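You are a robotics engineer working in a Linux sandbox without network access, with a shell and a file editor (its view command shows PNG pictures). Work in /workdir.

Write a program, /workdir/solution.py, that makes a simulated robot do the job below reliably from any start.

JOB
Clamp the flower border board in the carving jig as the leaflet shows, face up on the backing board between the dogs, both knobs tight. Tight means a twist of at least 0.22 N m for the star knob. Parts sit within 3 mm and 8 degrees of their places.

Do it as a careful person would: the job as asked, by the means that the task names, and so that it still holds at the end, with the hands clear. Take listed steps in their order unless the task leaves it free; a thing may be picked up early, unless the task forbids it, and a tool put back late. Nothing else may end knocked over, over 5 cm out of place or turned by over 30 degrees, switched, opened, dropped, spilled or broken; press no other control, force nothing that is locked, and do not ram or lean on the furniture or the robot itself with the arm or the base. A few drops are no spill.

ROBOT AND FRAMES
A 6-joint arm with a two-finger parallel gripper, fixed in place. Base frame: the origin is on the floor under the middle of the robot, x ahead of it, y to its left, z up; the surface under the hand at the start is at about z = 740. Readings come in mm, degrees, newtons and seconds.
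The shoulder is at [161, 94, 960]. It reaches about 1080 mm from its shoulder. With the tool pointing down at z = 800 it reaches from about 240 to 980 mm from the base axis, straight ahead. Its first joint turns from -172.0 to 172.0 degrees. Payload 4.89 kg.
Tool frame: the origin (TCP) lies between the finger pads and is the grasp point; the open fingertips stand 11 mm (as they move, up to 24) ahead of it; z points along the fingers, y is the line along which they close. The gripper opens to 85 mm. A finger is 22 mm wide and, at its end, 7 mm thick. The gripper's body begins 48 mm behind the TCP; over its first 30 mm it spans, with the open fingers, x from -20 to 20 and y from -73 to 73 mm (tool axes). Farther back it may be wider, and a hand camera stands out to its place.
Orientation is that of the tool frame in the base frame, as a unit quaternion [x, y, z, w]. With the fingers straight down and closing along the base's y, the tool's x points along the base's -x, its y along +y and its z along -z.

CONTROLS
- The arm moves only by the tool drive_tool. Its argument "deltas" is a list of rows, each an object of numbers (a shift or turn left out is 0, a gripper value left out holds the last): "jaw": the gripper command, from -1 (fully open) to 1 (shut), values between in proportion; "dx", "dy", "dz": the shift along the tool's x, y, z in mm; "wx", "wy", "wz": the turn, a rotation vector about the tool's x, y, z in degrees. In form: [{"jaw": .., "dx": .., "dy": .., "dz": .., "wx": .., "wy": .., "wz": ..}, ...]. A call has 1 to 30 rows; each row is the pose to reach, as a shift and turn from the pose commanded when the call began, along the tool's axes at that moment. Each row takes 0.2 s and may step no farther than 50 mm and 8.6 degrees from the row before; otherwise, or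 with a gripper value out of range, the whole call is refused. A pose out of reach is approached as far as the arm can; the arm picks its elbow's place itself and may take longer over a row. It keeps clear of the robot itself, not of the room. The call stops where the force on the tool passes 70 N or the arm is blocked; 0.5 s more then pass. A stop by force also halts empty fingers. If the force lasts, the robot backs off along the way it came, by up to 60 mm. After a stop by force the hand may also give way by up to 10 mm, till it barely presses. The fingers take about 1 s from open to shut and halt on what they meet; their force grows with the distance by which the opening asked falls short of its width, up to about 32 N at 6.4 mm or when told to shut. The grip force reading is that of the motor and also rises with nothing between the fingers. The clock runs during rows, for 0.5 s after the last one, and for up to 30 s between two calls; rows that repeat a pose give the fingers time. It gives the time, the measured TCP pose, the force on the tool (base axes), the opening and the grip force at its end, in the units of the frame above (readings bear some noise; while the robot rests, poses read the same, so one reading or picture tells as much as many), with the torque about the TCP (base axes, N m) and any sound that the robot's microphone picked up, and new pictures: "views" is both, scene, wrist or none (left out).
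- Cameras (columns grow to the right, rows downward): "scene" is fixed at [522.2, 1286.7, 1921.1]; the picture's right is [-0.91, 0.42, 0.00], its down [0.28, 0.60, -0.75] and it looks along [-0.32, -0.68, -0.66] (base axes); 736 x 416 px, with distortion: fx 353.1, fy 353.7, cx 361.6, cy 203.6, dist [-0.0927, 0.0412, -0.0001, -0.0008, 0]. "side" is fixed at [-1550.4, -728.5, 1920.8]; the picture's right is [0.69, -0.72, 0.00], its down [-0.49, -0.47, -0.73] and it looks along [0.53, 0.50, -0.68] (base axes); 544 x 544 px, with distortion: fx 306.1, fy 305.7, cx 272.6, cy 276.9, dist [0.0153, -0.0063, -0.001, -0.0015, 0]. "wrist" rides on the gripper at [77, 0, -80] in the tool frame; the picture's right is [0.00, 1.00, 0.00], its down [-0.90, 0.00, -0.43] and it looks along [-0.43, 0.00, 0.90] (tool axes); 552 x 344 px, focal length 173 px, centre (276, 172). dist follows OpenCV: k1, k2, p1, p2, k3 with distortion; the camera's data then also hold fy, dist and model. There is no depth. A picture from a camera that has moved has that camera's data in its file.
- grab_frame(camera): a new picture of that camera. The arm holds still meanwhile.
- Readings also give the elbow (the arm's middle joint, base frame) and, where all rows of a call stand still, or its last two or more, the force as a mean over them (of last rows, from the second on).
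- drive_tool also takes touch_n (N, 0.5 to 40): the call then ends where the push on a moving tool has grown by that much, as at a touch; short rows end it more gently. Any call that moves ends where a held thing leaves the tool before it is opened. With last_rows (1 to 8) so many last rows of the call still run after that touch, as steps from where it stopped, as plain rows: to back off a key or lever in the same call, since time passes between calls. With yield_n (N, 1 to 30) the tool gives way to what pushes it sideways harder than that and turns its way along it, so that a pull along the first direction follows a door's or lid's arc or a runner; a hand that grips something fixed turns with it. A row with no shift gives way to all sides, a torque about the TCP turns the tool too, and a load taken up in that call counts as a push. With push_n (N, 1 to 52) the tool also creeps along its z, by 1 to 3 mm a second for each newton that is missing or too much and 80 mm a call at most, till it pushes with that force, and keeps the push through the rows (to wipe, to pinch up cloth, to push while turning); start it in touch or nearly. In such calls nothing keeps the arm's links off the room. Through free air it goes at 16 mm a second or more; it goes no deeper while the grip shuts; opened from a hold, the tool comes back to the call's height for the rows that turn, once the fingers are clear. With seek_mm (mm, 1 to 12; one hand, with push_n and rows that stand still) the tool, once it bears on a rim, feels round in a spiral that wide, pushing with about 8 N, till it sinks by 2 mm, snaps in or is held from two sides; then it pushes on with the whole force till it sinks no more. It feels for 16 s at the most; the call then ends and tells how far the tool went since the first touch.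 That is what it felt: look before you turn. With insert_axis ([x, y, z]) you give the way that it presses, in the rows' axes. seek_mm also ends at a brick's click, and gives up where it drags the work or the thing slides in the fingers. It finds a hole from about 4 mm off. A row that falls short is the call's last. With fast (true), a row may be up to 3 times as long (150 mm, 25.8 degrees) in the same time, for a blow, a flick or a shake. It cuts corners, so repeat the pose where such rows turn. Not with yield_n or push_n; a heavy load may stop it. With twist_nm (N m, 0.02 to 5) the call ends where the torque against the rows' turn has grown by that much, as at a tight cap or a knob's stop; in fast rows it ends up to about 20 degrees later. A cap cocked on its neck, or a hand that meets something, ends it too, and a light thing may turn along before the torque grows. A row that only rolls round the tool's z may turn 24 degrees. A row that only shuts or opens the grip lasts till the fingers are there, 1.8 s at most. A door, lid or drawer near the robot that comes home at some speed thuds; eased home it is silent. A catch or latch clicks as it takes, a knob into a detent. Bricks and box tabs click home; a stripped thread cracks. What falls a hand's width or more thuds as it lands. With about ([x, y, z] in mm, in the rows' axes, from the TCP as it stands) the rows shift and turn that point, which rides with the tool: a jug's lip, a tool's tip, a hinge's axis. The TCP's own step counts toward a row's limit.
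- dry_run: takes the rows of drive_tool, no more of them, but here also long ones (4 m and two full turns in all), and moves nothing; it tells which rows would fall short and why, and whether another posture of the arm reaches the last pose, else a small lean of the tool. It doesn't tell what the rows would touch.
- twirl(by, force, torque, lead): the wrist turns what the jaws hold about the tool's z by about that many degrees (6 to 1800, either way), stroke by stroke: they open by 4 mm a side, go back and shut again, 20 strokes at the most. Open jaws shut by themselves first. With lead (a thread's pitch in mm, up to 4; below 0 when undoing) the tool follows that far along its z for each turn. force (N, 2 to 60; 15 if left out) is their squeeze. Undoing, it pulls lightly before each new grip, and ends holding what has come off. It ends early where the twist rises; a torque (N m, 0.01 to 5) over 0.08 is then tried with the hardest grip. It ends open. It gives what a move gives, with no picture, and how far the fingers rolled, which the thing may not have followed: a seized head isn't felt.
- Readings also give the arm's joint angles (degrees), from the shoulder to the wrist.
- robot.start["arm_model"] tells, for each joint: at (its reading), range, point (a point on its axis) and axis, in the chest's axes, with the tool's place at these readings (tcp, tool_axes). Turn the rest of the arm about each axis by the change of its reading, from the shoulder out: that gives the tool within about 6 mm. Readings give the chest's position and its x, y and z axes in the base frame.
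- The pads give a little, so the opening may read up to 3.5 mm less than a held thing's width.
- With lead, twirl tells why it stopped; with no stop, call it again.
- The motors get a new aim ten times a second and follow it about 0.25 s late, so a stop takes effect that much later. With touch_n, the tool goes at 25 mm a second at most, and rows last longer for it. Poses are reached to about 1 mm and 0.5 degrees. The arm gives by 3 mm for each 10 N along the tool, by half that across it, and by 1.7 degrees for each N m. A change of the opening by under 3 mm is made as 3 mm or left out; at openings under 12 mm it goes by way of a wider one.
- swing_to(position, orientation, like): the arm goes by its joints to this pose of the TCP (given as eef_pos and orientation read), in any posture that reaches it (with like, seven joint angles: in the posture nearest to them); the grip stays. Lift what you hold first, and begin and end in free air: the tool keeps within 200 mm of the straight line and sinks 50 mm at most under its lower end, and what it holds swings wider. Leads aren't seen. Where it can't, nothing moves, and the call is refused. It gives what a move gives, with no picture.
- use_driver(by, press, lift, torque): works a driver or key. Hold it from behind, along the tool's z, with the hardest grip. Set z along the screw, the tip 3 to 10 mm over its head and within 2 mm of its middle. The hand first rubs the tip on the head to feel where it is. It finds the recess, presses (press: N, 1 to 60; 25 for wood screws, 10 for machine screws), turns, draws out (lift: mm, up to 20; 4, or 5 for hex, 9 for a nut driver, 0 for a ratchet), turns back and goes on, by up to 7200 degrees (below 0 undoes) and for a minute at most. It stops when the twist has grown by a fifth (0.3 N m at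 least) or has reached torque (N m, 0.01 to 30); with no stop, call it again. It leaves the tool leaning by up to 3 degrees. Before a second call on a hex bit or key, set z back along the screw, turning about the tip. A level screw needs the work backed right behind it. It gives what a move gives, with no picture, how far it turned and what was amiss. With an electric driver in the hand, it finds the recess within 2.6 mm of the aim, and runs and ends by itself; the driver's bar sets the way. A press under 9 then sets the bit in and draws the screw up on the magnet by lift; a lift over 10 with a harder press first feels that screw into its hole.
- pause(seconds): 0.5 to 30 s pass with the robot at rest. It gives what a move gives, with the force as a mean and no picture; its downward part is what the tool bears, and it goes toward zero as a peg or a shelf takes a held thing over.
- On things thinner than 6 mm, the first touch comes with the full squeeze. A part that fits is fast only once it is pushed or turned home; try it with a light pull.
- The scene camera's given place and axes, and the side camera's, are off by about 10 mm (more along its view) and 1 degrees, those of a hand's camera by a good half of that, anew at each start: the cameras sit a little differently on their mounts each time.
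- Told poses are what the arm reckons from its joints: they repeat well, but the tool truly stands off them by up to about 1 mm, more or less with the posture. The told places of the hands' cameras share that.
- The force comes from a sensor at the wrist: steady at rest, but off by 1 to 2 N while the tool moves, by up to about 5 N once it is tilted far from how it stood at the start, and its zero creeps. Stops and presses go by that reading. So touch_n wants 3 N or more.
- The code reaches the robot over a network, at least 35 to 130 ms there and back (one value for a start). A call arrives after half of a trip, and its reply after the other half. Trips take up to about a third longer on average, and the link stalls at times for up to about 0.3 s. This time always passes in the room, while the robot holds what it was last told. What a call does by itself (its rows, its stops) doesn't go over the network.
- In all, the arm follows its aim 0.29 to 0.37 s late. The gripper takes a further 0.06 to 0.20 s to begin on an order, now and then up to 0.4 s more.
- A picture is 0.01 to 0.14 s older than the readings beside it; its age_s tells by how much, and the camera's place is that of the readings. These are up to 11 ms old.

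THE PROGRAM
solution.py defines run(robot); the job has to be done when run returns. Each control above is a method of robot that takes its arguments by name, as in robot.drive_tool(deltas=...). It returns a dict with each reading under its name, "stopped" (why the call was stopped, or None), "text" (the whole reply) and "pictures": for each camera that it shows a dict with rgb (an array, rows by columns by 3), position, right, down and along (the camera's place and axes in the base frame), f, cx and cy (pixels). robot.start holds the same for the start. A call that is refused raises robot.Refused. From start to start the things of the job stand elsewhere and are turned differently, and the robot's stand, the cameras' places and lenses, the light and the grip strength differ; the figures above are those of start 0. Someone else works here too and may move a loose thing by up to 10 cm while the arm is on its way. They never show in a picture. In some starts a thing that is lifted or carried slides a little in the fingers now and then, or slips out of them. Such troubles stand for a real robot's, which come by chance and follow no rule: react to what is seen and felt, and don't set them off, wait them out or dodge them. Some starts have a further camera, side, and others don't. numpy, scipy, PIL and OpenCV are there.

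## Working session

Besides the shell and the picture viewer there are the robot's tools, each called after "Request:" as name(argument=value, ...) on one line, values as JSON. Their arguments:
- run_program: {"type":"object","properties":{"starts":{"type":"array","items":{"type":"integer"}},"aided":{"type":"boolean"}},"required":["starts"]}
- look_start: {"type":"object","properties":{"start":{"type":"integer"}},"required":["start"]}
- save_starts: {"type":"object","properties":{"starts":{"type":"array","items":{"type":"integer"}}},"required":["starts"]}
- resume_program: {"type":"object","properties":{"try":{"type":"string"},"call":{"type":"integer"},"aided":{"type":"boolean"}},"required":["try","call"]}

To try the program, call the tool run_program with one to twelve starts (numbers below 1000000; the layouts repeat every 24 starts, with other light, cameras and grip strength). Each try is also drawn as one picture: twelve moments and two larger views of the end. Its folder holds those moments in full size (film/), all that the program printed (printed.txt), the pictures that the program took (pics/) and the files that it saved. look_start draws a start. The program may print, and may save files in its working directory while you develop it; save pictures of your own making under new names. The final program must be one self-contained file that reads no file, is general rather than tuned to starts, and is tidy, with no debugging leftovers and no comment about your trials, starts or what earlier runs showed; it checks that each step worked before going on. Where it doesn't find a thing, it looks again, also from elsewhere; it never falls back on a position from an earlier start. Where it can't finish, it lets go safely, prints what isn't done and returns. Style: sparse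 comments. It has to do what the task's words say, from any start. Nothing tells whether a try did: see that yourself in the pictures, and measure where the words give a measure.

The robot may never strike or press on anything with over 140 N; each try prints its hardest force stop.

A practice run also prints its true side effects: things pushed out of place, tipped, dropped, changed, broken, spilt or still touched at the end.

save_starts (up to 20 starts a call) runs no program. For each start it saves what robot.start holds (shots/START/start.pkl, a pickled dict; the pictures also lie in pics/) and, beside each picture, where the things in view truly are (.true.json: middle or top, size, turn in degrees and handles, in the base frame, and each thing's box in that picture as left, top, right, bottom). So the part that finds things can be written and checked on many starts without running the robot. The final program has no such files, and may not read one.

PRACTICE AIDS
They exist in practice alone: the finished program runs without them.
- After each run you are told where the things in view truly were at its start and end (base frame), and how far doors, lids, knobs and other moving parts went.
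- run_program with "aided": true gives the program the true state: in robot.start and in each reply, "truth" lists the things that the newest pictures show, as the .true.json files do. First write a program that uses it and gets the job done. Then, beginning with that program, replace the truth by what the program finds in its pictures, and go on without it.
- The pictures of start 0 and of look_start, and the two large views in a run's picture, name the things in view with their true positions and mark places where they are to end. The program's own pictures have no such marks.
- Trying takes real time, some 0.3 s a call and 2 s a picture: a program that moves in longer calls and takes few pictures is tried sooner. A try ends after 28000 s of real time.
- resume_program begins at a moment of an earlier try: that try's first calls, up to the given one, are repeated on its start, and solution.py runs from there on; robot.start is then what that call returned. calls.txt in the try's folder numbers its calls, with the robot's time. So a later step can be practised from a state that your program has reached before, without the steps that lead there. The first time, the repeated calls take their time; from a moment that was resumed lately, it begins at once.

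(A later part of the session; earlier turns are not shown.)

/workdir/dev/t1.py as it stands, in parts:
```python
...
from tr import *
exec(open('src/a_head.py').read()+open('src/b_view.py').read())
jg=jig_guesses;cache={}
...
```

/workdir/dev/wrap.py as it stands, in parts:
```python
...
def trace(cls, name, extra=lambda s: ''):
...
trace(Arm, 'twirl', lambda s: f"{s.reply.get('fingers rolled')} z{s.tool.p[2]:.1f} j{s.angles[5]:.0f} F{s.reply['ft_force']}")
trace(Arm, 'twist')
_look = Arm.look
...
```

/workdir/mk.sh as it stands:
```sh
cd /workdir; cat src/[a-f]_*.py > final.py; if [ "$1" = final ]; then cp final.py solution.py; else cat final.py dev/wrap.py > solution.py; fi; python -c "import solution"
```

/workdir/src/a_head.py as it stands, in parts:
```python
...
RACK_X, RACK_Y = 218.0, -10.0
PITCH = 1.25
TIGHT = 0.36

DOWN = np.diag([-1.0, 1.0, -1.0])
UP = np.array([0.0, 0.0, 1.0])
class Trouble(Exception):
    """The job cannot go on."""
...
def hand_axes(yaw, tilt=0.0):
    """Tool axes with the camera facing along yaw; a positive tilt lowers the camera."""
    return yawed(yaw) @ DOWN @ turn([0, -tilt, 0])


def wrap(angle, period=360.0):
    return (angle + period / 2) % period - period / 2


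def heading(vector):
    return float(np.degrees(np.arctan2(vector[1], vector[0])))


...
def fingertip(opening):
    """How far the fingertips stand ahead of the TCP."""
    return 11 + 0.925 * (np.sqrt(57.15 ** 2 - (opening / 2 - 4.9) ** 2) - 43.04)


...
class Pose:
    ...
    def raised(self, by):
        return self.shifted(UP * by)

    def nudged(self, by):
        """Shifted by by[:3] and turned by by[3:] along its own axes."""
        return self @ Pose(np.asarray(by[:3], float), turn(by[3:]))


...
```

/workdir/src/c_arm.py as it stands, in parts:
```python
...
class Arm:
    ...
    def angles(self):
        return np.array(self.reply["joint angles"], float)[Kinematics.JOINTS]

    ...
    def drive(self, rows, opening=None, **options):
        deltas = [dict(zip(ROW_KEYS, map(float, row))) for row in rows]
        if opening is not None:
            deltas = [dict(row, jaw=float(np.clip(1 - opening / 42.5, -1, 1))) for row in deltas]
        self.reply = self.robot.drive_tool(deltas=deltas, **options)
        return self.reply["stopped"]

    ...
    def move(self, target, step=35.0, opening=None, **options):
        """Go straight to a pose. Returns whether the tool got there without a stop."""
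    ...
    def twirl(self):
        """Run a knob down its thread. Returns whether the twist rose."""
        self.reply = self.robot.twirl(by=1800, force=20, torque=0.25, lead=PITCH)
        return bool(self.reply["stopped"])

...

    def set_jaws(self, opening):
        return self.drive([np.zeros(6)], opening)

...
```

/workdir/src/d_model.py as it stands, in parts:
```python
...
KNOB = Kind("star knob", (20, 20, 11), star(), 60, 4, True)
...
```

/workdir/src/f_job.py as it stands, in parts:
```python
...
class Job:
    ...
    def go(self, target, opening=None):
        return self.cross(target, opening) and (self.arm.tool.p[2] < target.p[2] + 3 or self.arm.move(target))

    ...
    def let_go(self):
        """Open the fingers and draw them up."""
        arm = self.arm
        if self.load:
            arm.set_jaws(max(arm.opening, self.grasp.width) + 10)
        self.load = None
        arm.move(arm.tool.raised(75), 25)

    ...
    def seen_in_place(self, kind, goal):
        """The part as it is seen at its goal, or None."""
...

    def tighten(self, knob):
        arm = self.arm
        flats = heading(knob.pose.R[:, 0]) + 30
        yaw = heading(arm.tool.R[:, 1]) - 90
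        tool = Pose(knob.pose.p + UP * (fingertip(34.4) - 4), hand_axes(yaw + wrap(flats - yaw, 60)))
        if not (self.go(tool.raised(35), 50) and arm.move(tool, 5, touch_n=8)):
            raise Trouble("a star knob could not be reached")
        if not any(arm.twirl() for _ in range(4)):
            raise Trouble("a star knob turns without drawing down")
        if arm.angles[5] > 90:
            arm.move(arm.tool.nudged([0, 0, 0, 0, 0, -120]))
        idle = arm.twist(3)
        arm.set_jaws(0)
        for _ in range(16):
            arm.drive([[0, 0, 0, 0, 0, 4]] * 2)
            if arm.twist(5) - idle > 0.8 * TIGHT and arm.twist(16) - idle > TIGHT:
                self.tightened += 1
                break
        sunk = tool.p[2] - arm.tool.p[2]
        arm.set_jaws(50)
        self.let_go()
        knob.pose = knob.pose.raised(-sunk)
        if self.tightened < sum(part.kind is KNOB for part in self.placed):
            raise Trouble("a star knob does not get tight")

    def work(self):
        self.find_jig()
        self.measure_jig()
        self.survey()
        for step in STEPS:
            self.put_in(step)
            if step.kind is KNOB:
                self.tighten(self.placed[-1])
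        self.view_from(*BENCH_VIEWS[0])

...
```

```bash
cd /workdir; cat src/b_view.py; ls dev; ls runs/*13* runs/*13*/film
```

```text
# ---------------------------------------------------------------- pictures

class View:
    """A picture with its camera's pose in the frame that is worked in."""

    def __init__(self, picture, tool=None, opening=85.0):
        self.rgb = np.ascontiguousarray(picture["rgb"])
        axes = np.array([picture[key] for key in ("right", "down", "along")], float).T
        self.told = Pose(np.array(picture["position"], float), Rotation.from_matrix(axes).as_matrix())
        self.told_tool = tool
        self.camera, self.tool = self.told, tool
        self.opening = opening
        self.focal = np.array([picture["f"], picture.get("fy", picture["f"])], float)
        self.centre = np.array([picture["cx"], picture["cy"]], float)
        self.dist = picture.get("dist")
        self.height, self.width = self.rgb.shape[:2]
        self.smooth = cv2.GaussianBlur(self.rgb.astype(np.float32), (0, 0), 0.6)
        self.free = self.gripper_mask()

    def place(self, frame, mount):
        """Refer the view to a frame, with the camera's error on its mount taken out."""
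        self.camera = frame.inverse() @ self.told.nudged(mount)
        self.tool = frame.inverse() @ self.told_tool
        self.free = self.gripper_mask()
        return self

    def project(self, points, camera=None):
        local = (camera or self.camera).inverse()(points)
        xy = local[..., :2] / np.maximum(local[..., 2:], 1e-3)
        if self.dist is not None:
            r2 = np.minimum((xy ** 2).sum(-1, keepdims=True), 2.5)
            xy = xy * (1 + self.dist[0] * r2 + self.dist[1] * r2 ** 2)
        return xy * self.focal + self.centre

    def on_plane(self, pixels, z, camera=None):
        camera = camera or self.camera
        xy = (np.asarray(pixels, float) - self.centre) / self.focal
        rays = np.concatenate([xy, np.ones_like(xy[..., :1])], -1) @ camera.R.T
        return camera.p + rays * ((z - camera.p[2]) / np.minimum(rays[..., 2], -1e-6))[..., None]

    def gripper_mask(self):
        free = np.ones((self.height, self.width), np.uint8)
        if self.tool is None:
            return free
        half, tip = self.opening / 2, fingertip(self.opening)
        slack = 6.0 if self.camera is self.told else 0.7
        shapes = [corners(-20, 20, -45, 45, -70, -56)]
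        for side in ([1, 1, 1], [1, -1, 1]):
            shapes += [corners(-11, 11, half - slack, half + 7.5 + slack, tip - 40, tip + slack) * side,
                       corners(-8, 8, half, half + 14 + slack, tip - 45, tip - 12 + slack) * side,
                       np.r_[corners(-15, 15, half, half + 34, tip - 62, tip - 42 + slack),
                             corners(-20, 20, 14, 78, -95, -70)] * side]
        for shape in shapes:
            outline = cv2.convexHull(np.round(self.project(self.tool(shape))).astype(np.int32))
            cv2.fillConvexPoly(free, outline, 0)
        free[int(self.project(self.tool([0, 0, -62]))[1]):] = 0
        return cv2.erode(free, np.ones((3, 3), np.uint8))

    def sees(self, pixels):
        u, v = np.moveaxis(np.round(pixels).astype(int), -1, 0)
        inside = (u > 0) & (v > 0) & (u < self.width - 1) & (v < self.height - 1)
        return inside & (self.free[np.where(inside, v, 0), np.where(inside, u, 0)] > 0)

    def sample(self, image, pixels):
        where = np.clip(pixels, -9, 9999).astype(np.float32)
        flat = cv2.remap(image, where.reshape(where.shape[0], -1, 2), None, cv2.INTER_LINEAR)
        return flat.reshape(pixels.shape[:-1] + image.shape[2:])


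def shades(rgb):
    """Colours as log red/green, log green/blue and log brightness."""
    rgb = np.asarray(rgb, np.float32) + 3
    return np.log(np.stack([rgb[..., 0] / rgb[..., 1], rgb[..., 1] / rgb[..., 2], rgb.mean(-1)], -1))


def grid(xs, ys, z):
    x, y = np.meshgrid(xs, ys)
    return np.stack([x, y, np.full_like(x, z, float)], -1)


# ---------------------------------------------------------------- finding the jig

def jig_template(yaw, step):
    span = np.arange(-35, 36) * step
    x, y, _ = np.moveaxis(grid(span, span, 0) @ yawed(yaw), -1, 0)
    plate = (abs(x) < PLATE[0]) & (abs(y) < PLATE[1])
    used = (abs(x) < PLATE[0] + 22) & (abs(y) < PLATE[1] + 28)
    heel = (abs(abs(x) - 146) < 20) & (abs(y) < 26)
    hole = (abs(abs(x) - 65) < 8) & (abs(abs(y) - 55) < 22) & (abs(abs(y) - 55) > 7)
    return [np.float32(part) for part in (plate, plate & ~heel, plate & ~heel & ~hole, used)]


def jig_guesses(view, step=6):
    """Likely (score, frame) pairs for the jig, from a picture of any camera."""
    z = BENCH_HEIGHT - BENCH
    span = np.arange(-1200, 1201, step)
    places = grid(span, span, z)
    pixels = view.project(places)
    seen = view.sees(pixels).astype(np.float32)
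    layers = np.moveaxis(view.sample(shades(view.smooth), pixels) - np.float32([0, 0.3, 4.5]), -1, 0) * seen
    best, best_yaw = np.zeros(seen.shape), np.zeros(seen.shape)
    for yaw in range(0, 180, 6):
        *patterns, used = jig_template(yaw, step)

        def gather(image, weights):
            return cv2.filter2D(image, -1, weights * used, borderType=cv2.BORDER_CONSTANT)

        count = np.maximum(gather(seen, 1), 1)
        score = np.clip(count / used.sum() / 0.7, 0, 1) * (np.linalg.norm(places[..., :2], axis=2) < 1050)
        for layer, pattern in zip(layers, patterns):
            mean, share = gather(layer, 1) / count, gather(seen, pattern) / count
            spread = np.maximum(gather(layer * layer, 1) / count - mean ** 2, 0.003)
            common = gather(layer, pattern) / count - mean * share
            score *= np.cbrt(np.clip(common / np.sqrt(spread * np.maximum(share - share ** 2, 0.15)), 0, 1))
        best_yaw[score > best] = yaw
        best = np.maximum(best, score)
    guesses = []
    for _ in range(3):
        row, column = np.unravel_index(best.argmax(), best.shape)
        frame = flat_pose(span[column], span[row], z, best_yaw[row, column])
        if frame.inverse()([0, 0, 0])[1] < 0:
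            frame = frame.nudged([0, 0, 0, 0, 0, 180])
        guesses.append((float(best[row, column]), frame))
        cv2.circle(best, (int(column), int(row)), 120 // step, 0, -1)
    return guesses


def ranked_guesses(views):
    """Frames where the jig may be, those first that several pictures agree on."""
    guesses = [guess for view in views for guess in jig_guesses(view) if guess[0] > 0.3]

    def merit(guess):
        return guess[0] + sum(score ** 2 for score, frame in guesses if np.linalg.norm(frame.p - guess[1].p) < 90)

    frames = []
    for _, frame in sorted(guesses, key=merit, reverse=True):
        if all(np.linalg.norm(frame.p - other.p) > 90 for other in frames):
            frames.append(frame)
    return frames


def dark_spots(view):
    """Places on the plate's plane where the picture shows something like a dog hole."""
    red = view.smooth[..., 0]
    around = cv2.medianBlur(view.rgb[..., 0].copy(), 41)
    count, _, stats, middles = cv2.connectedComponentsWithStats((red < 0.6 * around).astype(np.uint8))
    spots = []
    for (_, _, wide, high, area), middle in zip(stats[1:count], middles[1:count]):
        if area > 12 and area > 0.5 * wide * high and view.sees(middle):
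            spot, right, below = view.on_plane(middle + np.array([[0, 0], [1, 0], [0, 1]]), 0)
            if 90 < area * np.linalg.norm(np.cross(right - spot, below - spot)) < 300:
                spots.append(spot)
    return np.reshape(spots, (-1, 3))


def match_holes(view):
    """The jig's pose in the view's frame by its pattern of holes, or None."""
    spots = dark_spots(view)
    best, found = (5, 0), None
    for a, b in itertools.permutations(spots, 2):
        for i, j in ((1, 5), (2, 6), (0, 4), (3, 7)):
            yaw = heading(b - a)
            if abs(np.linalg.norm(b - a) - 130) < 10 and abs(yaw) < 40:
                pose = Pose((a + b) / 2 - yawed(yaw) @ (HOLES[i] + HOLES[j]) / 2, yawed(yaw))
                gaps = np.linalg.norm(pose(HOLES)[:, None] - spots, axis=2).min(1)
                merit = ((gaps < 6).sum(), -np.minimum(gaps, 6).sum())
                if merit > best:
                    best, found = merit, pose
    return found


def hole_rims(view):
    """(hole, pixels on its rim) for each hole that shows clearly."""
    angles = np.linspace(0, 2 * np.pi, 24, endpoint=False)
    ring = np.c_[np.cos(angles), np.sin(angles), 0 * angles]
    steps = np.arange(-3, 3.01, 0.25)
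    jig = match_holes(view)
    rims = []
    for spot in dark_spots(view):
        gaps = np.linalg.norm((jig(HOLES) if jig else HOLES) - spot, axis=1)
        rim = view.project(spot + HOLE_RADIUS * ring)
        along = np.roll(rim, -1, 0) - np.roll(rim, 1, 0)
        normal = along[:, ::-1] * [1, -1] / np.linalg.norm(along, axis=1, keepdims=True)
        normal *= np.sign(((rim - rim.mean(0)) * normal).sum())
        if gaps.min() > 6 or not view.sees(rim + 3 * normal).all():
            continue
        lines = rim[:, None] + normal[:, None] * steps[:, None]
        slope = np.gradient(map_coordinates(view.smooth[..., 0], lines.T[::-1], order=3).T, axis=1)
        peak = slope.max(1, keepdims=True)
        if peak.min() > max(0.3 * np.median(peak), 1.0):
            weight = np.maximum(slope - 0.6 * peak, 0)
            rims.append((HOLES[gaps.argmin()], rim + normal * (weight @ steps / weight.sum(1))[:, None]))
    return rims


def circle_centre(points):
    return np.linalg.lstsq(np.c_[2 * points, np.ones(len(points))], (points ** 2).sum(1), rcond=None)[0][:2]


def calibrate(sightings, frame, mount):
    """Fit the jig's frame and the camera's error on its mount to (view, rims) pairs."""
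    def unpack(x):
        return frame.nudged([*x[:3], 0, 0, x[3]]), x[4:10]

    def misfit(x):
        jig, error = unpack(x)
        parts = [0.25 * error / [4, 4, 4, 0.5, 0.5, 0.5], [0.25 * (jig.p[2] - BENCH_HEIGHT + BENCH) / 0.5]]
        for view, rims in sightings:
            camera = jig.inverse() @ view.told.nudged(error)
            for hole, rim in rims:
                parts.append(circle_centre((view.on_plane(rim, 0, camera) - hole)[:, :2]))
        return np.concatenate(parts)

    fit = least_squares(misfit, np.r_[np.zeros(4), mount], loss="soft_l1", f_scale=0.5)
    return *unpack(fit.x), float(np.sqrt(np.mean(fit.fun[7:] ** 2)))


S.pkl
ba0.py
ba1.py
base.py
c2.py
cal12.pkl
col.py
exp.py
fm.py
lg.py
lib.py
m.py
ov.py
t1.py
t10.py
t2.py
t3.py
t4.py
t5.py
t6.py
t7.py
t8.py
t9.py
tr.py
truthjob.py
wrap.py
runs/013_start1:
calls.txt
film
film.png
log.pkl
out.txt
pics
printed.txt
solution.py

runs/013_start1/film:
00_0s.png
01_31s.png
02_50s.png
03_77s.png
04_102s.png
05_134s.png
06_157s.png
07_201s.png
08_260s.png
09_455s.png
10_532s.png
11_634s.png
```

```bash
cd /workdir; cat runs/013_start1/out.txt | cut -c1-220 | tail -70; cat runs/014_start1/printed.txt; sed -n 150,170p runs/013_start1/calls.txt | cut -c1-200
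```

```text
97 t167 L29 choose (flower board[0.0, 0.0, 26.0]y0t0) = (flower board[-215.6, 122.1, -16.0]y-1t0 G[0.0, 0.0, 13.0]w56/72 P[0.0, 0.0, 26.0] True)  
    fit reach_for q0.99 [0.4, 0.2, 0.0] [0.0, 0.0, -0.0]
    fit reach_for q1.00 [-0.1, 0.1, 0.0] [0.0, 0.0, -0.0]
103 t178 L31 reach_for (flower board[-215.6, 122.1, -16.0]y-1t0 G[0.0, 0.0, 13.0]w56/72) = True  
105 t182 L31 pick (flower board[-215.6, 122.1, -16.0]y-1t0 G[0.0, 0.0, 13.0]w56/72) = True w56.0 tilt-0 
    fit check_grip q0.92 [0.0, 0.0, -0.1] [0.0, 0.1, -0.1]
108 t186 L32 check_grip () = None G[0.7, 0.0, 12.9]w56/72 
109 t190 L32 lower (P[0.0, 0.0, 26.0] True) = True w56.0 atP[0.1, -0.0, 26.0] tilt-0 
    fit seen_in_place q0.99 [0.3, -0.4, 0.0] [0.0, 0.0, -0.3]
112 t193 L33 seen_in_place (flower board P[0.0, 0.0, 26.0]) = flower board[0.3, -0.4, 26.0]y-0t0  
112 t193 L33 choose (clamp bar[118.0, 0.0, 44.0]y0t0) = (clamp bar[-82.2, -173.9, -18.0]y68t0 G[0.0, 0.0, 18.4]w28/44 P[118.0, 0.0, 44.0] True)  
    fit reach_for q0.94 [-0.1, 0.0, 0.0] [0.0, 0.0, -0.2]
    fit reach_for q0.99 [-0.2, 0.0, 0.0] [0.0, 0.0, 0.0]
117 t201 L35 reach_for (clamp bar[-82.2, -173.9, -18.0]y68t0 G[0.0, 0.0, 18.4]w28/44) = True  
119 t204 L35 pick (clamp bar[-82.2, -173.9, -18.0]y68t0 G[0.0, 0.0, 18.4]w28/44) = True w27.9 tilt0 
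    fit check_grip q0.78 [1.1, -0.4, -0.0] [0.0, -0.4, -0.4]
122 t209 L36 check_grip () = None G[-0.5, 0.0, 18.2]w28/44 
      > 124 drive_tool 220.6 ['the tool went since the first touch: [-2.6, -0.7, -0.5]']
124 t221 L36 lower (P[118.0, 0.0, 44.0] True) = True w27.9 atP[116.1, 0.9, 43.6] tilt1 
    fit seen_in_place q0.81 [-0.6, 0.5, 0.0] [0.0, 0.0, -0.4]
127 t224 L37 seen_in_place (clamp bar P[118.0, 0.0, 44.0]) = clamp bar[117.4, 0.5, 44.0]y-0t0  
127 t224 L37 choose (clamp bar[-118.0, 0.0, 44.0]y0t0) = (clamp bar[-263.2, -15.1, -18.0]y90t0 G[0.0, 0.0, 18.4]w28/44 P[-118.0, 0.0, 44.0] True)  
    fit reach_for q0.96 [-0.1, 0.6, 0.0] [0.0, 0.0, -0.1]
    fit reach_for q0.92 [0.1, -0.2, 0.0] [0.0, 0.0, -0.0]
132 t231 L39 reach_for (clamp bar[-263.2, -15.1, -18.0]y90t0 G[0.0, 0.0, 18.4]w28/44) = True  
134 t234 L39 pick (clamp bar[-263.2, -15.1, -18.0]y90t0 G[0.0, 0.0, 18.4]w28/44) = True w27.9 tilt0 
    fit check_grip q0.80 [-0.1, -0.1, 0.4] [-0.0, -0.1, 0.3]
137 t239 L40 check_grip () = None G[-0.1, 0.0, 18.3]w28/44 
138 t243 L40 lower (P[-118.0, 0.0, 44.0] True) = True w27.9 atP[-118.2, -0.4, 44.0] tilt-0 
    fit seen_in_place q0.93 [-0.3, -0.7, 0.0] [0.0, 0.0, -0.2]
141 t246 L41 seen_in_place (clamp bar P[-118.0, 0.0, 44.0]) = clamp bar[-118.3, -0.7, 44.0]y180t0  
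141 t246 L41 choose (star knob[118.0, 0.0, 70.0]y0t0) = (star knob[-185.1, -49.2, -15.0]y24t0 G[0.0, 0.0, 18.8]w34.4/50.4 P[118.0, 0.0, 70.0] True)  
    fit reach_for q0.93 [-0.0, 0.1, 0.0] [0.0, 0.0, -1.9]
    fit reach_for q0.92 [0.0, 0.0, 0.0] [0.0, 0.0, -0.3]
146 t251 L43 reach_for (star knob[-185.1, -49.2, -15.0]y24t0 G[0.0, 0.0, 18.8]w34.4/50.4) = True  
148 t255 L43 pick (star knob[-185.1, -49.2, -15.0]y24t0 G[0.0, 0.0, 18.8]w34.4/50.4) = True w34.4 tilt0 
    fit check_grip q0.94 [-0.3, 0.4, 0.4] [-0.2, -0.4, -0.1]
151 t260 L44 check_grip () = None G[-0.6, 0.0, 19.2]w34.4/50.4 
152 t263 L44 lower (P[118.0, 0.0, 70.0] True) = True w34.4 atP[117.8, 0.3, 70.2] tilt0 
    fit seen_in_place q0.97 [0.0, -0.2, 0.0] [0.0, 0.0, 0.2]
155 t265 L45 seen_in_place (star knob P[118.0, 0.0, 70.0]) = star knob[118.0, -0.2, 70.0]y0t0  
      > 158 twirl 338.9 ['fingers rolled: 1080.0', 'strokes: 7']
158 t339 L45 twirl () = False 1080.0 z86.5 j147 F[0.2, -0.6, -0.1] 
      > 159 twirl 404.7 ['fingers rolled: 900.0', 'strokes: 6']
159 t405 L45 twirl () = False 900.0 z84.0 j146 F[0.2, -0.2, -0.1] 
      > 160 twirl 431.2 ['fingers rolled: 127.0', 'strokes: 3', 'stopped: the twist at the wrist rose to the torque asked for']
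160 t431 L45 twirl () = True 127.0 z83.6 j88 F[0.0, -0.2, 0.6] 
163 t434 L45 twist (3) = 0.00  
170 t443 L45 twist (5) = 0.17  
176 t449 L45 twist (5) = 0.24  
182 t456 L45 twist (5) = 0.28  
188 t462 L45 twist (5) = 0.32  
204 t480 L45 twist (16) = 0.22  
210 t486 L45 twist (5) = 0.40  
226 t504 L45 twist (16) = 0.30  
232 t510 L45 twist (5) = 0.34  
248 t528 L45 twist (16) = 0.32  
254 t535 L45 twist (5) = 0.35  
270 t552 L45 twist (16) = 0.27  
276 t559 L45 twist (5) = 0.32  
292 t576 L45 twist (16) = 0.25  
298 t584 L45 twist (5) = 0.25  
304 t590 L45 twist (5) = 0.29  
310 t597 L45 twist (5) = 0.21  
316 t604 L45 twist (5) = 0.22  
322 t610 L45 twist (5) = 0.14  
328 t617 L45 twist (5) = 0.15  
334 t623 L45 twist (5) = 0.11  
340 t630 L45 twist (5) = 0.04  
343 t634 L45 put_aside () = None  
open j 87.5 [(45.0, 829.0)] w 51.7 0.0 T 0.00 sd 0.00 [0.17, -0.11, 0.52]
shut j 87.5 [(45.0, 829.0)] w 34.4 21.2 T -0.01 sd 0.01 [0.26, -0.24, 1.18]
0 j 91.1 [(42.0, 829.0)] w 34.4 21.0 T 0.15 sd 0.10 [0.48, 0.14, 1.16]
1 j 95.2 [(39.0, 829.0)] w 34.4 20.9 T 0.27 sd 0.10 [0.08, -0.26, 0.47]
2 j 99.1 [(35.0, 829.0)] w 34.8 21.3 T 0.29 sd 0.14 [0.44, -0.45, 0.78]
3 j 102.9 [(31.0, 829.0)] w 34.8 21.1 T 0.32 sd 0.12 [0.93, -0.76, 0.81]
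4 j 106.9 [(29.0, 829.0)] w 35.1 20.5 T 0.35 sd 0.11 [0.54, -0.01, 0.53]
5 j 111.0 [(28.0, 829.0)] w 35.9 20.6 T 0.29 sd 0.07 [0.69, 0.0, 0.3]
6 j 115.1 [(27.0, 829.0)] w 36.9 20.6 T 0.36 sd 0.05 [1.54, 0.95, 0.6]
7 j 119.2 [(27.0, 829.0)] w 38.0 20.7 T 0.23 sd 0.07 [2.02, -1.84, 0.35]
8 j 123.1 [(26.0, 829.0)] w 38.4 21.1 T 0.25 sd 0.08 [0.57, -0.28, 0.11]
9 j 127.1 [(26.0, 829.0)] w 39.1 20.6 T 0.15 sd 0.10 [2.09, 0.81, 0.57]
10 j 131.1 [(26.0, 829.0)] w 39.5 20.5 T 0.19 sd 0.12 [1.13, -0.59, 0.4]
11 j 135.2 [(25.0, 829.0)] w 39.5 20.6 T 0.13 sd 0.07 [-0.2, -0.56, -0.27]
12 j 139.4 [(25.0, 829.0)] w 39.5 21.0 T 0.16 sd 0.07 [0.31, -0.37, -0.31]
13 j 143.6 [(25.0, 829.0)] w 39.5 21.2 T 0.02 sd 0.12 [2.57, 0.54, 0.09]
150 259.7 s drive_tool
151 259.8 s grab_frame
152 262.6 s drive_tool
153 263.7 s drive_tool
154 265.3 s drive_tool
155 265.4 s grab_frame
156 266.8 s drive_tool
157 269.2 s drive_tool
158 338.9 s twirl
159 404.7 s twirl
160 431.2 s twirl
161 432.3 s pause
162 433.4 s pause
163 434.4 s pause
164 436.0 s drive_tool
165 437.2 s drive_tool
166 438.2 s pause
167 439.3 s pause
168 440.4 s pause
169 441.5 s pause
170 442.6 s pause
```

View /workdir/runs/013_start1/film.png

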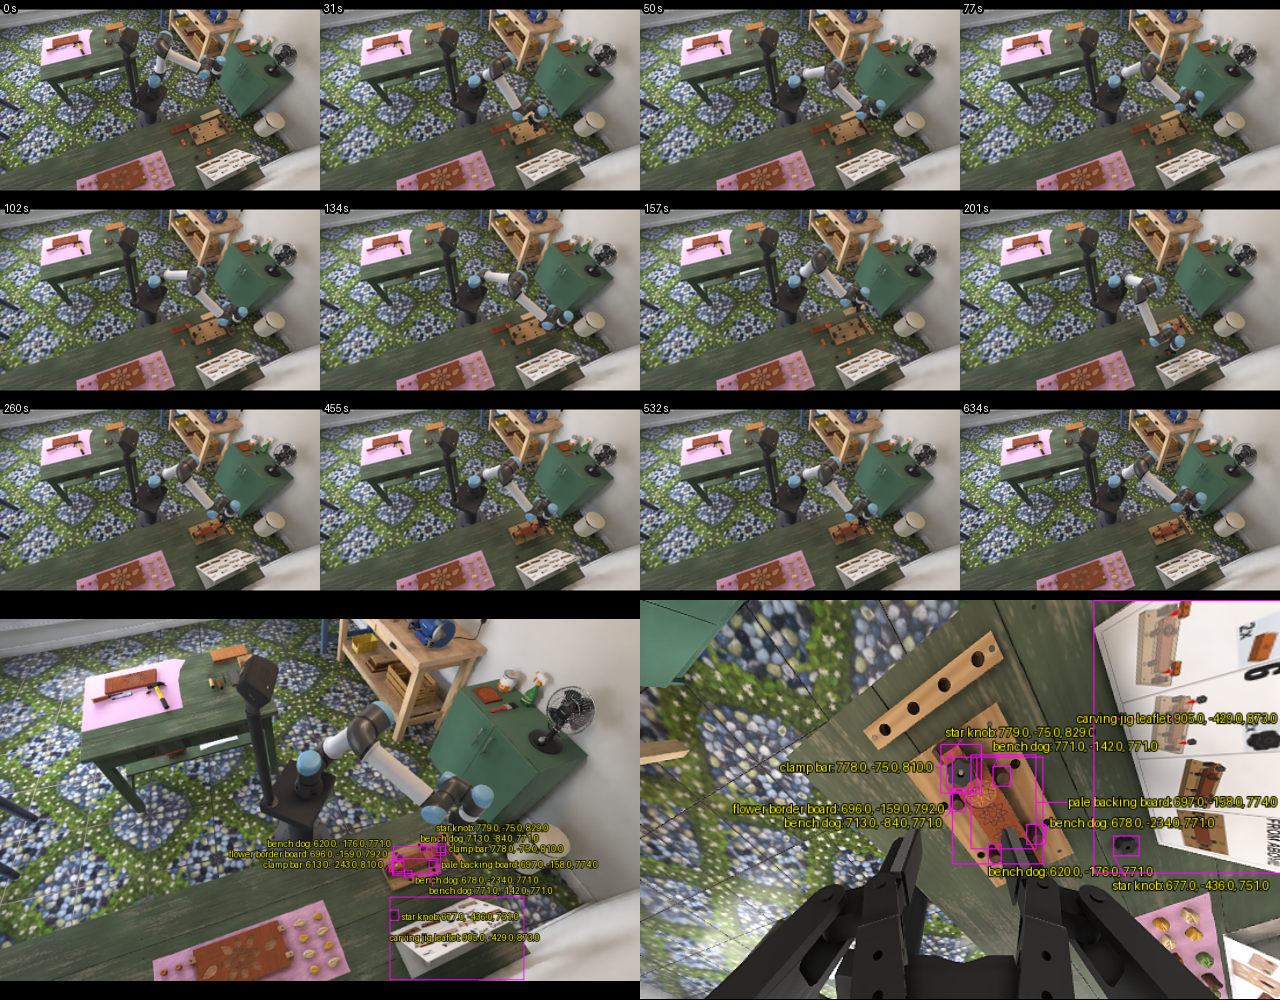

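```bash
cd /workdir; python - <<'E'
import re
s=open('src/f_job.py').read()
a=s.index('    def tighten(self, knob):'); b=s.index('    def work(self):')
s=s[:a]+'''    def tighten(self, knob):
        arm = self.arm
        for _ in range(3):
            flats, yaw = heading(knob.pose.R[:, 0]) + 30, heading(arm.tool.R[:, 1]) - 90
            tool = Pose(knob.pose.p + UP * (fingertip(34.4) - 4), hand_axes(yaw + wrap(flats - yaw, 60)))
            twist = 0.0
            if self.go(tool.raised(35), 50) and arm.move(tool, 5, touch_n=8):
                if any(arm.twirl() for _ in range(4)):
                    twist = arm.wring()
                knob.pose = knob.pose.raised(max(arm.tool.p[2] - tool.p[2], SEATED - knob.pose.p[2]))
                arm.set_jaws(50)
            self.let_go()
            seen = self.seen_in_place(KNOB, knob.pose)
            if seen and twist > TIGHT and knob.pose.p[2] < SEATED + 4:
                self.tightened += 1
                return
            knob.pose = (seen or knob).pose
        raise Trouble("a star knob does not get tight")

'''+s[b:]
open('src/f_job.py','w').write(s)
s=open('src/c_arm.py').read()
s=s.replace('''    def set_jaws(self, opening):''','''    def wring(self):
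        """Turn a knob on till it is firm or the fingers ride up its lobes. Returns the twist that it took."""
        if self.angles[5] > 90:
            self.move(self.tool.nudged([0, 0, 0, 0, 0, -120]))
        twists, idle = [0.0, 0.0], self.twist(3)
        self.set_jaws(0)
        narrowest = self.opening
        for _ in range(16):
            self.drive([[0, 0, 0, 0, 0, 4]] * 2)
            twists.append(self.twist(8) - idle)
            narrowest = min(narrowest, self.opening)
            if np.mean(twists[-3:]) > FIRM or self.opening > narrowest + 2:
                break
        return float(np.convolve(twists, np.ones(3) / 3).max())

    def set_jaws(self, opening):''')
open('src/c_arm.py','w').write(s)
s=open('src/a_head.py').read()
s=s.replace('''PITCH = 1.25
TIGHT = 0.36
''','''PITCH = 1.25
SEATED = 63.0
TIGHT, FIRM = 0.24, 0.36
''')
open('src/a_head.py','w').write(s)
s=open('dev/wrap.py').read()
s=s.replace("trace(Arm, 'twist')","trace(Arm, 'twist', lambda s: f'w{s.opening} g{s.reply[\"grasp_force\"]}'); trace(Arm, 'wring')")
open('dev/wrap.py','w').write(s)
E
sh mk.sh; df -h /workdir | tail -1; du -sh runs
```

```text
/dev/vda        252G  3.0G   79G   4% /
1.6G	runs
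```

Request:
run_program(starts=[1,19,6,23], aided=true)

```text
start 1: the program ran to its end; ended at 796 s after 444 calls; force stops 0; side effects: none; picture: runs/015_start1/film.png
truly, at the start (base frame, mm): pale backing board middle [683.0, 35.0, 748.0], turned -133.0 degrees; flower border board middle [457.0, -225.0, 750.0], turned -136.0 degrees; bench dog middle [800.0, 46.0, 771.0], turned 45.0 degrees; bench dog middle [838.0, 8.0, 771.0], turned 45.0 degrees; bench dog middle [876.0, -31.0, 771.0], turned 45.0 degrees; bench dog middle [914.0, -69.0, 771.0], turned 45.0 degrees; clamp bar middle [760.0, -340.0, 748.0], turned 113.0 degrees; clamp bar middle [520.0, -355.0, 748.0], turned 135.0 degrees; star knob middle [600.0, -324.0, 751.0], turned 67.0 degrees; star knob middle [677.0, -436.0, 751.0], turned 57.0 degrees
truly, at the end (base frame, mm): pale backing board middle [696.0, -159.0, 774.0], turned -135.0 degrees; flower border board middle [697.0, -159.0, 792.0], turned -135.0 degrees; bench dog middle [713.0, -83.0, 771.0], turned 46.0 degrees; bench dog middle [621.0, -176.0, 771.0], turned 45.0 degrees; bench dog middle [679.0, -233.0, 771.0], turned 45.0 degrees; bench dog middle [771.0, -142.0, 771.0], turned 43.0 degrees; clamp bar middle [780.0, -75.0, 810.0], turned 45.0 degrees; clamp bar middle [613.0, -242.0, 810.0], turned -135.0 degrees; star knob middle [779.0, -75.0, 829.0], turned 13.0 degrees; star knob middle [677.0, -436.0, 751.0], turned 57.0 degrees; carving jig leaflet middle [905.0, -429.0, 873.0], turned -135.0 degrees
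Stopped: a star knob does not get tight. Not done: putting in a star knob, tightening a star knob, tightening a star knob.

start 19: the program ran to its end; ended at 821 s after 487 calls; force stops 0; side effects: none; picture: runs/015_start19/film.png
truly, at the start (base frame, mm): pale backing board middle [507.0, 446.0, 748.0], turned -96.0 degrees; flower border board middle [512.0, 177.0, 750.0], turned -84.0 degrees; bench dog middle [583.0, 548.0, 771.0], turned 90.0 degrees; bench dog middle [637.0, 548.0, 771.0], turned 90.0 degrees; bench dog middle [691.0, 548.0, 771.0], turned 90.0 degrees; bench dog middle [745.0, 548.0, 771.0], turned 90.0 degrees; clamp bar middle [734.0, 76.0, 748.0], turned 132.0 degrees; clamp bar middle [582.0, -21.0, 748.0], turned 164.0 degrees; star knob middle [647.0, 149.0, 751.0], turned 88.0 degrees; star knob middle [810.0, 136.0, 751.0], turned -96.0 degrees
truly, at the end (base frame, mm): pale backing board middle [654.0, 330.0, 774.0], turned -90.0 degrees; flower border board middle [654.0, 330.0, 792.0], turned -90.0 degrees; bench dog middle [613.0, 395.0, 771.0], turned 91.0 degrees; bench dog middle [613.0, 265.0, 771.0], turned 90.0 degrees; bench dog middle [695.0, 265.0, 771.0], turned 90.0 degrees; bench dog middle [695.0, 395.0, 771.0], turned 90.0 degrees; clamp bar middle [655.0, 448.0, 810.0], turned 90.0 degrees; clamp bar middle [655.0, 212.0, 810.0], turned 90.0 degrees; star knob middle [654.0, 448.0, 829.0], turned 45.0 degrees; star knob middle [810.0, 136.0, 751.0], turned -96.0 degrees; carving jig leaflet middle [971.0, 249.0, 873.0], turned -91.0 degrees
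Stopped: a star knob does not get tight. Not done: putting in a star knob, tightening a star knob, tightening a star knob.

start 6: the program ran to its end; ended at 671 s after 329 calls; force stops 0; side effects: none; picture: runs/015_start6/film.png
truly, at the start (base frame, mm): pale backing board middle [702.0, 36.0, 748.0], turned 66.0 degrees; flower border board middle [545.0, -163.0, 750.0], turned 44.0 degrees; bench dog middle [835.0, 10.0, 771.0], turned 45.0 degrees; bench dog middle [873.0, -28.0, 771.0], turned 45.0 degrees; bench dog middle [911.0, -66.0, 771.0], turned 45.0 degrees; bench dog middle [950.0, -104.0, 771.0], turned 45.0 degrees; clamp bar middle [375.0, -316.0, 748.0], turned -40.0 degrees; clamp bar middle [580.0, -348.0, 748.0], turned 15.0 degrees; star knob middle [730.0, -379.0, 751.0], turned 79.0 degrees; star knob middle [549.0, -421.0, 751.0], turned 75.0 degrees
truly, at the end (base frame, mm): pale backing board middle [731.0, -193.0, 774.0], turned 45.0 degrees; flower border board middle [731.0, -195.0, 792.0], turned -135.0 degrees; bench dog middle [748.0, -119.0, 771.0], turned 46.0 degrees; bench dog middle [656.0, -211.0, 771.0], turned 45.0 degrees; bench dog middle [714.0, -269.0, 771.0], turned 46.0 degrees; bench dog middle [806.0, -177.0, 771.0], turned 52.0 degrees; clamp bar middle [647.0, -278.0, 810.0], turned 45.0 degrees; clamp bar middle [814.0, -111.0, 810.0], turned 45.0 degrees; star knob middle [815.0, -110.0, 829.0], turned 87.0 degrees; star knob middle [549.0, -421.0, 751.0], turned 75.0 degrees; carving jig leaflet middle [971.0, -450.0, 873.0], turned -133.0 degrees
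Stopped: a star knob does not get tight. Not done: putting in a star knob, tightening a star knob, tightening a star knob.

start 23: the program ran to its end; ended at 794 s after 449 calls; force stops 0; side effects: none; picture: runs/015_start23/film.png
truly, at the start (base frame, mm): pale backing board middle [759.0, -98.0, 748.0], turned 51.0 degrees; flower border board middle [540.0, -317.0, 750.0], turned 49.0 degrees; bench dog middle [870.0, -95.0, 771.0], turned 45.0 degrees; bench dog middle [909.0, -134.0, 771.0], turned 45.0 degrees; bench dog middle [947.0, -172.0, 771.0], turned 45.0 degrees; bench dog middle [985.0, -210.0, 771.0], turned 45.0 degrees; clamp bar middle [566.0, -406.0, 748.0], turned -164.0 degrees; clamp bar middle [719.0, -519.0, 748.0], turned -152.0 degrees; star knob middle [653.0, -479.0, 751.0], turned 61.0 degrees; star knob middle [577.0, -508.0, 751.0], turned 27.0 degrees
truly, at the end (base frame, mm): pale backing board middle [766.0, -300.0, 774.0], turned 45.0 degrees; flower border board middle [766.0, -300.0, 792.0], turned -135.0 degrees; bench dog middle [783.0, -225.0, 771.0], turned 45.0 degrees; bench dog middle [691.0, -317.0, 771.0], turned 44.0 degrees; bench dog middle [749.0, -375.0, 771.0], turned 45.0 degrees; bench dog middle [841.0, -283.0, 771.0], turned 45.0 degrees; clamp bar middle [683.0, -384.0, 810.0], turned -136.0 degrees; clamp bar middle [850.0, -216.0, 810.0], turned -135.0 degrees; star knob middle [850.0, -216.0, 829.0], turned 8.0 degrees; star knob middle [577.0, -508.0, 751.0], turned 27.0 degrees; carving jig leaflet middle [1000.0, -520.0, 873.0], turned -153.0 degrees
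Stopped: a star knob does not get tight. Not done: putting in a star knob, tightening a star knob, tightening a star knob.
```

```bash
cd /workdir; for s in 1 19 6 23; do echo == $s; grep -n -A200 'seen_in_place (star knob' runs/015_start$s/out.txt | grep -v '> ' | cut -c1-150 | head -34; done
```

```text
== 1
97:156 t263 L45 seen_in_place (star knob P[118.0, 0.0, 70.0]) = star knob[118.0, 0.2, 70.0]y-0t0  
99-159 t335 L45 twirl () = False 1080.0 z86.3 j148 F[0.2, -0.1, 0.3] 
101-160 t402 L45 twirl () = False 900.0 z82.9 j147 F[0.4, -0.4, 0.1] 
103-161 t438 L45 twirl () = True 181.0 z82.3 j-17 F[0.4, 0.1, 0.6] 
104-164 t441 L45 twist (3) = -0.01 w51.7 g0.1 
105-174 t452 L45 twist (8) = 0.22 w34.4 g20.5 
106-183 t462 L45 twist (8) = 0.25 w34.8 g21.2 
107-192 t472 L45 twist (8) = 0.26 w34.8 g20.9 
108-201 t482 L45 twist (8) = 0.37 w34.8 g20.6 
109-210 t491 L45 twist (8) = 0.32 w35.5 g20.8 
110-219 t501 L45 twist (8) = 0.27 w36.9 g20.8 
111-219 t501 L45 wring () = 0.33  
112-    fit seen_in_place q0.00 [0.0, 0.0, 0.0] [0.0, 0.0, 0.0]
113-    fit seen_in_place q0.00 [0.0, 0.0, 0.0] [0.0, 0.0, 0.0]
114:229 t516 L49 seen_in_place (star knob P[118.0, 0.2, 63.0]) = None  
116-232 t533 L49 twirl () = True 0.0 z81.9 j89 F[0.1, -0.1, 0.3] 
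117-235 t536 L49 twist (3) = -0.01 w58.7 g0.1 
118-245 t548 L49 twist (8) = -0.01 w39.5 g20.0 
119-254 t558 L49 twist (8) = -0.04 w39.1 g19.7 
120-263 t568 L49 twist (8) = -0.09 w38.8 g18.8 
121-272 t578 L49 twist (8) = -0.12 w38.0 g17.1 
122-281 t589 L49 twist (8) = -0.20 w36.9 g19.0 
123-290 t599 L49 twist (8) = -0.23 w35.5 g16.6 
124-299 t609 L49 twist (8) = -0.01 w34.4 g18.9 
125-308 t619 L49 twist (8) = 0.36 w35.1 g20.0 
126-317 t629 L49 twist (8) = 0.34 w35.9 g21.1 
127-326 t639 L49 twist (8) = 0.30 w36.9 g21.2 
128-326 t639 L49 wring () = 0.34  
129-    fit seen_in_place q0.00 [0.0, 0.0, 0.0] [0.0, 0.0, 0.0]
130-    fit seen_in_place q0.00 [0.0, 0.0, 0.0] [0.0, 0.0, 0.0]
131:336 t657 L53 seen_in_place (star knob P[118.0, 0.2, 63.5]) = None  
133-339 t674 L53 twirl () = True 0.0 z81.8 j89 F[0.3, -0.6, -0.3] 
134-342 t677 L53 twist (3) = 0.02 w58.7 g0.1 
135-352 t688 L53 twist (8) = 0.00 w39.5 g20.2 
== 19
95:154 t254 L45 seen_in_place (star knob P[118.0, 0.0, 70.0]) = star knob[117.9, -0.1, 70.0]y-1t0  
97-157 t329 L45 twirl () = False 1140.0 z86.8 j148 F[0.4, 0.1, -0.5] 
99-158 t395 L45 twirl () = False 900.0 z85.6 j148 F[0.3, -0.9, -1.1] 
101-159 t421 L45 twirl () = True 127.0 z85.4 j37 F[0.0, -1.3, -1.2] 
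102-162 t424 L45 twist (3) = 0.02 w51.5 g0.0 
103-172 t435 L45 twist (8) = 0.14 w34.4 g34.8 
104-181 t445 L45 twist (8) = 0.23 w34.4 g34.8 
105-190 t454 L45 twist (8) = 0.25 w34.4 g34.3 
106-199 t464 L45 twist (8) = 0.28 w34.4 g34.8 
107-208 t473 L45 twist (8) = 0.37 w34.4 g35.4 
108-217 t482 L45 twist (8) = 0.38 w34.4 g34.8 
109-226 t492 L45 twist (8) = 0.52 w34.7 g34.7 
110-226 t492 L45 wring () = 0.40  
111-    fit seen_in_place q0.00 [0.0, 0.0, 0.0] [0.0, 0.0, 0.0]
112-    fit seen_in_place q0.00 [0.0, 0.0, 0.0] [0.0, 0.0, 0.0]
113:236 t507 L49 seen_in_place (star knob P[117.9, -0.1, 66.1]) = None  
115-239 t524 L49 twirl () = True 0.0 z85.1 j88 F[-0.1, -0.7, 0.2] 
116-242 t527 L49 twist (3) = 0.03 w58.3 g0.0 
117-252 t538 L49 twist (8) = 0.14 w39.7 g34.7 
118-261 t548 L49 twist (8) = 0.06 w39.7 g35.0 
119-270 t558 L49 twist (8) = -0.06 w39.1 g33.9 
120-279 t567 L49 twist (8) = -0.10 w38.8 g32.4 
121-288 t577 L49 twist (8) = -0.17 w38.4 g30.3 
122-297 t588 L49 twist (8) = -0.26 w37.2 g33.1 
123-306 t598 L49 twist (8) = -0.35 w35.6 g28.6 
124-315 t608 L49 twist (8) = -0.11 w34.4 g31.6 
125-324 t618 L49 twist (8) = 0.49 w34.7 g31.8 
126-333 t627 L49 twist (8) = 0.47 w34.7 g31.3 
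127-342 t638 L49 twist (8) = 0.57 w34.7 g32.5 
128-342 t638 L49 wring () = 0.48  
129-    fit seen_in_place q0.00 [0.0, 0.0, 0.0] [0.0, 0.0, 0.0]
130-    fit seen_in_place q0.00 [0.0, 0.0, 0.0] [0.0, 0.0, 0.0]
131:352 t655 L53 seen_in_place (star knob P[117.9, -0.1, 66.5]) = None  
133-355 t672 L53 twirl () = True 0.0 z85.3 j87 F[0.3, -0.3, -0.4] 
== 6
96:156 t268 L45 seen_in_place (star knob P[118.0, 0.0, 70.0]) = star knob[117.9, 0.2, 70.0]y60t0  
98-159 t339 L45 twirl () = False 1020.0 z86.9 j146 F[0.1, 0.3, 0.3] 
100-160 t403 L45 twirl () = False 900.0 z84.5 j147 F[0.1, 0.0, 0.5] 
102-161 t440 L45 twirl () = True 228.0 z84.4 j-30 F[0.3, -0.1, -0.1] 
103-164 t443 L45 twist (3) = -0.01 w52.1 g0.1 
104-174 t454 L45 twist (8) = 0.16 w34.6 g20.8 
105-183 t464 L45 twist (8) = 0.30 w35.0 g20.9 
106-192 t474 L45 twist (8) = 0.38 w35.0 g21.3 
107-201 t484 L45 twist (8) = 0.34 w35.7 g21.4 
108-210 t493 L45 twist (8) = 0.36 w36.9 g20.8 
109-210 t493 L45 wring () = 0.37  
110-    fit seen_in_place q0.00 [0.0, 0.0, 0.0] [0.0, 0.0, 0.0]
111-    fit seen_in_place q0.00 [0.0, 0.0, 0.0] [0.0, 0.0, 0.0]
112:220 t508 L49 seen_in_place (star knob P[117.9, 0.2, 65.3]) = None  
114-223 t525 L49 twirl () = True 6.0 z83.8 j94 F[0.0, 0.3, -0.1] 
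115-227 t532 L49 twist (3) = -0.02 w56.6 g0.1 
116-237 t544 L49 twist (8) = -0.32 w35.3 g21.5 
117-246 t554 L49 twist (8) = 0.23 w34.6 g21.0 
118-255 t563 L49 twist (8) = 0.26 w35.7 g20.9 
119-264 t573 L49 twist (8) = 0.24 w36.5 g20.5 
120-273 t583 L49 twist (8) = 0.33 w37.2 g20.3 
121-273 t583 L49 wring () = 0.30  
122-    fit seen_in_place q0.00 [0.0, 0.0, 0.0] [0.0, 0.0, 0.0]
123-    fit seen_in_place q0.00 [0.0, 0.0, 0.0] [0.0, 0.0, 0.0]
124:283 t598 L53 seen_in_place (star knob P[117.9, 0.2, 64.9]) = None  
126-286 t616 L53 twirl () = True 16.0 z83.5 j103 F[0.5, 0.4, 0.5] 
127-290 t623 L53 twist (3) = -0.03 w58.1 g0.0 
128-300 t635 L53 twist (8) = 0.45 w35.3 g20.2 
129-309 t644 L53 twist (8) = 0.19 w36.1 g21.0 
130-318 t654 L53 twist (8) = 0.34 w37.2 g20.5 
131-318 t654 L53 wring () = 0.36  
132-    fit seen_in_place q0.00 [0.0, 0.0, 0.0] [0.0, 0.0, 0.0]
133-    fit seen_in_place q0.00 [0.0, 0.0, 0.0] [0.0, 0.0, 0.0]
134:328 t669 L57 seen_in_place (star knob P[117.9, 0.2, 64.5]) = None  
== 23
93:152 t247 L45 seen_in_place (star knob P[118.0, 0.0, 70.0]) = star knob[117.8, -0.4, 70.0]y0t0  
95-155 t317 L45 twirl () = False 970.0 z86.7 j150 F[0.5, -0.9, 0.0] 
97-156 t384 L45 twirl () = False 900.0 z84.6 j149 F[0.2, -1.0, -0.1] 
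99-157 t422 L45 twirl () = True 278.0 z82.8 j31 F[0.6, -0.6, -0.6] 
100-160 t426 L45 twist (3) = -0.02 w51.5 g0.0 
101-170 t438 L45 twist (8) = 0.13 w34.4 g26.6 
102-179 t448 L45 twist (8) = 0.21 w34.4 g27.2 
103-188 t458 L45 twist (8) = 0.30 w34.4 g26.9 
104-197 t468 L45 twist (8) = 0.32 w34.4 g27.2 
105-206 t478 L45 twist (8) = 0.40 w34.7 g27.2 
106-215 t487 L45 twist (8) = 0.43 w34.7 g27.6 
107-215 t487 L45 wring () = 0.40  
108-    fit seen_in_place q0.00 [0.0, 0.0, 0.0] [0.0, 0.0, 0.0]
109-    fit seen_in_place q0.00 [0.0, 0.0, 0.0] [0.0, 0.0, 0.0]
110:225 t503 L49 seen_in_place (star knob P[117.8, -0.4, 63.7]) = None  
112-228 t519 L49 twirl () = True 0.0 z82.4 j81 F[0.5, -1.1, 0.0] 
113-231 t523 L49 twist (3) = -0.04 w58.9 g0.2 
114-241 t534 L49 twist (8) = 0.04 w39.7 g27.7 
115-250 t544 L49 twist (8) = -0.05 w39.7 g28.1 
116-259 t555 L49 twist (8) = -0.12 w39.2 g27.6 
117-268 t565 L49 twist (8) = -0.20 w38.4 g27.9 
118-277 t576 L49 twist (8) = -0.26 w37.1 g27.9 
119-286 t585 L49 twist (8) = -0.29 w36.0 g27.6 
120-295 t595 L49 twist (8) = -0.23 w34.4 g28.2 
121-304 t605 L49 twist (8) = 0.48 w34.7 g27.4 
122-313 t615 L49 twist (8) = 0.44 w34.7 g27.2 
123-322 t625 L49 twist (8) = 0.45 w35.5 g27.6 
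124-322 t625 L49 wring () = 0.50  
125-    fit seen_in_place q0.00 [0.0, 0.0, 0.0] [0.0, 0.0, 0.0]
126-    fit seen_in_place q0.00 [0.0, 0.0, 0.0] [0.0, 0.0, 0.0]
127:332 t642 L53 seen_in_place (star knob P[117.8, -0.4, 63.0]) = None  
129-335 t659 L53 twirl () = True 0.0 z81.3 j81 F[0.4, -0.8, -0.1] 
130-338 t663 L53 twist (3) = -0.01 w58.4 g0.1 
131-348 t674 L53 twist (8) = 0.05 w39.7 g27.3 
```

```bash
cd /workdir; cat dev/lg.py; sed -n 1,60p dev/lib.py
```

```text
import pickle,sys,numpy as np,cv2,glob
def load(r): return pickle.load(open(f'/workdir/runs/{r}/log.pkl','rb'))
def sheet(ims,cols,path,k=1,rot=False):
    ims=[cv2.resize(i,None,fx=k,fy=k,interpolation=cv2.INTER_CUBIC) if k!=1 else i for i in ims]
    h=max(i.shape[0] for i in ims);w=max(i.shape[1] for i in ims)
    rows=(len(ims)+cols-1)//cols;out=np.zeros((rows*h,cols*w,3),np.uint8)
    for n,i in enumerate(ims): out[n//cols*h:n//cols*h+i.shape[0],n%cols*w:n%cols*w+i.shape[1]]=i
    cv2.imwrite(path,out[...,::-1])
def lab(im,s):
    im=im.copy();cv2.putText(im,s,(4,14),0,.5,(255,255,0),1);return im
import sys,glob,time,pickle
sys.path.insert(0,'/workdir/dev')
from lg import *
import os
for f in sorted(glob.glob('/workdir/src/[a-f]_*.py')): exec(compile(open(f).read(),f,'exec'))
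np.set_printoptions(suppress=True,linewidth=200,precision=2)
KINDS={"bench dog":DOG,"pale backing board":BACKING,"flower border board":FLOWER,"clamp bar":BAR,"star knob":KNOB}
RUNS=['011_start8']+['012_start%d'%i for i in (1,5,6,11,19,2,3,4,7,9,10)]
def raw(l): return View(l['pic'],Pose(*l['tool']),l['opening'])
def recal(r,L,verbose=False):
    f=f'/workdir/runs/{r}/cal.pkl'
    if os.path.exists(f) and not verbose:
        p,R,m=pickle.load(open(f,'rb'));return Pose(p,R),m
    frame=Pose(*L[0]['frame']);mount=np.zeros(6)
    frame=frame@match_holes(raw(L[0]).place(frame,mount));S=[]
    for l in L:
        if l['tag']=='cal':
            v=raw(l).place(frame,mount);S.append((v,hole_rims(v)));frame,mount,rms=calibrate(S,frame,mount)
    if verbose: print(r,[len(x) for _,x in S],frame.p,round(heading(frame.R[:,0]),2),mount,round(rms,2))
    pickle.dump((frame.p,frame.R,mount),open(f,'wb'));return frame,mount
def truth(l,frame):
    out=[]
    for t in l['truth']:
        if t['name'] in KINDS:
            p=Part(KINDS[t['name']],frame.inverse()@flat_pose(*t['centre'],t['yaw']));p.tilt=t['tilt'];p.raw=t;out.append(p)
    return out
USUAL=[None]
def view(l,fr,m): return read_colours(raw(l).place(fr,m),USUAL[0])
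def setup(r):
    L=load(r);fr,m=recal(r,L);USUAL[0]=bench_colour(raw([l for l in L if l['tag']=='survey'][0]).place(fr,m));return L,fr,m
def draw(v,parts,k=4,pad=25,blocks=(),txt='',size=None):
    px=v.project(parts[0].points);c=(px.min(0)+px.max(0))/2;h=size or max(px.max(0)-px.min(0))/2+pad
    k=200/h;M=np.array([[k,0,200-k*c[0]],[0,k,200-k*c[1]]])
    im=cv2.warpAffine((255*(v.rgb/255.)**.75).astype(np.uint8),M,(400,400),flags=cv2.INTER_CUBIC)
    for p,col in zip(parts,[(0,255,255),(255,255,0),(255,0,255)]):
        P,N,_=outline(p,v,blocks)
        for q in v.project(p.pose(P)): cv2.circle(im,tuple(((q*k+M[:,2])*16).astype(int).tolist()),12,col,-1,cv2.LINE_AA,4)
    return lab(im,txt)
```

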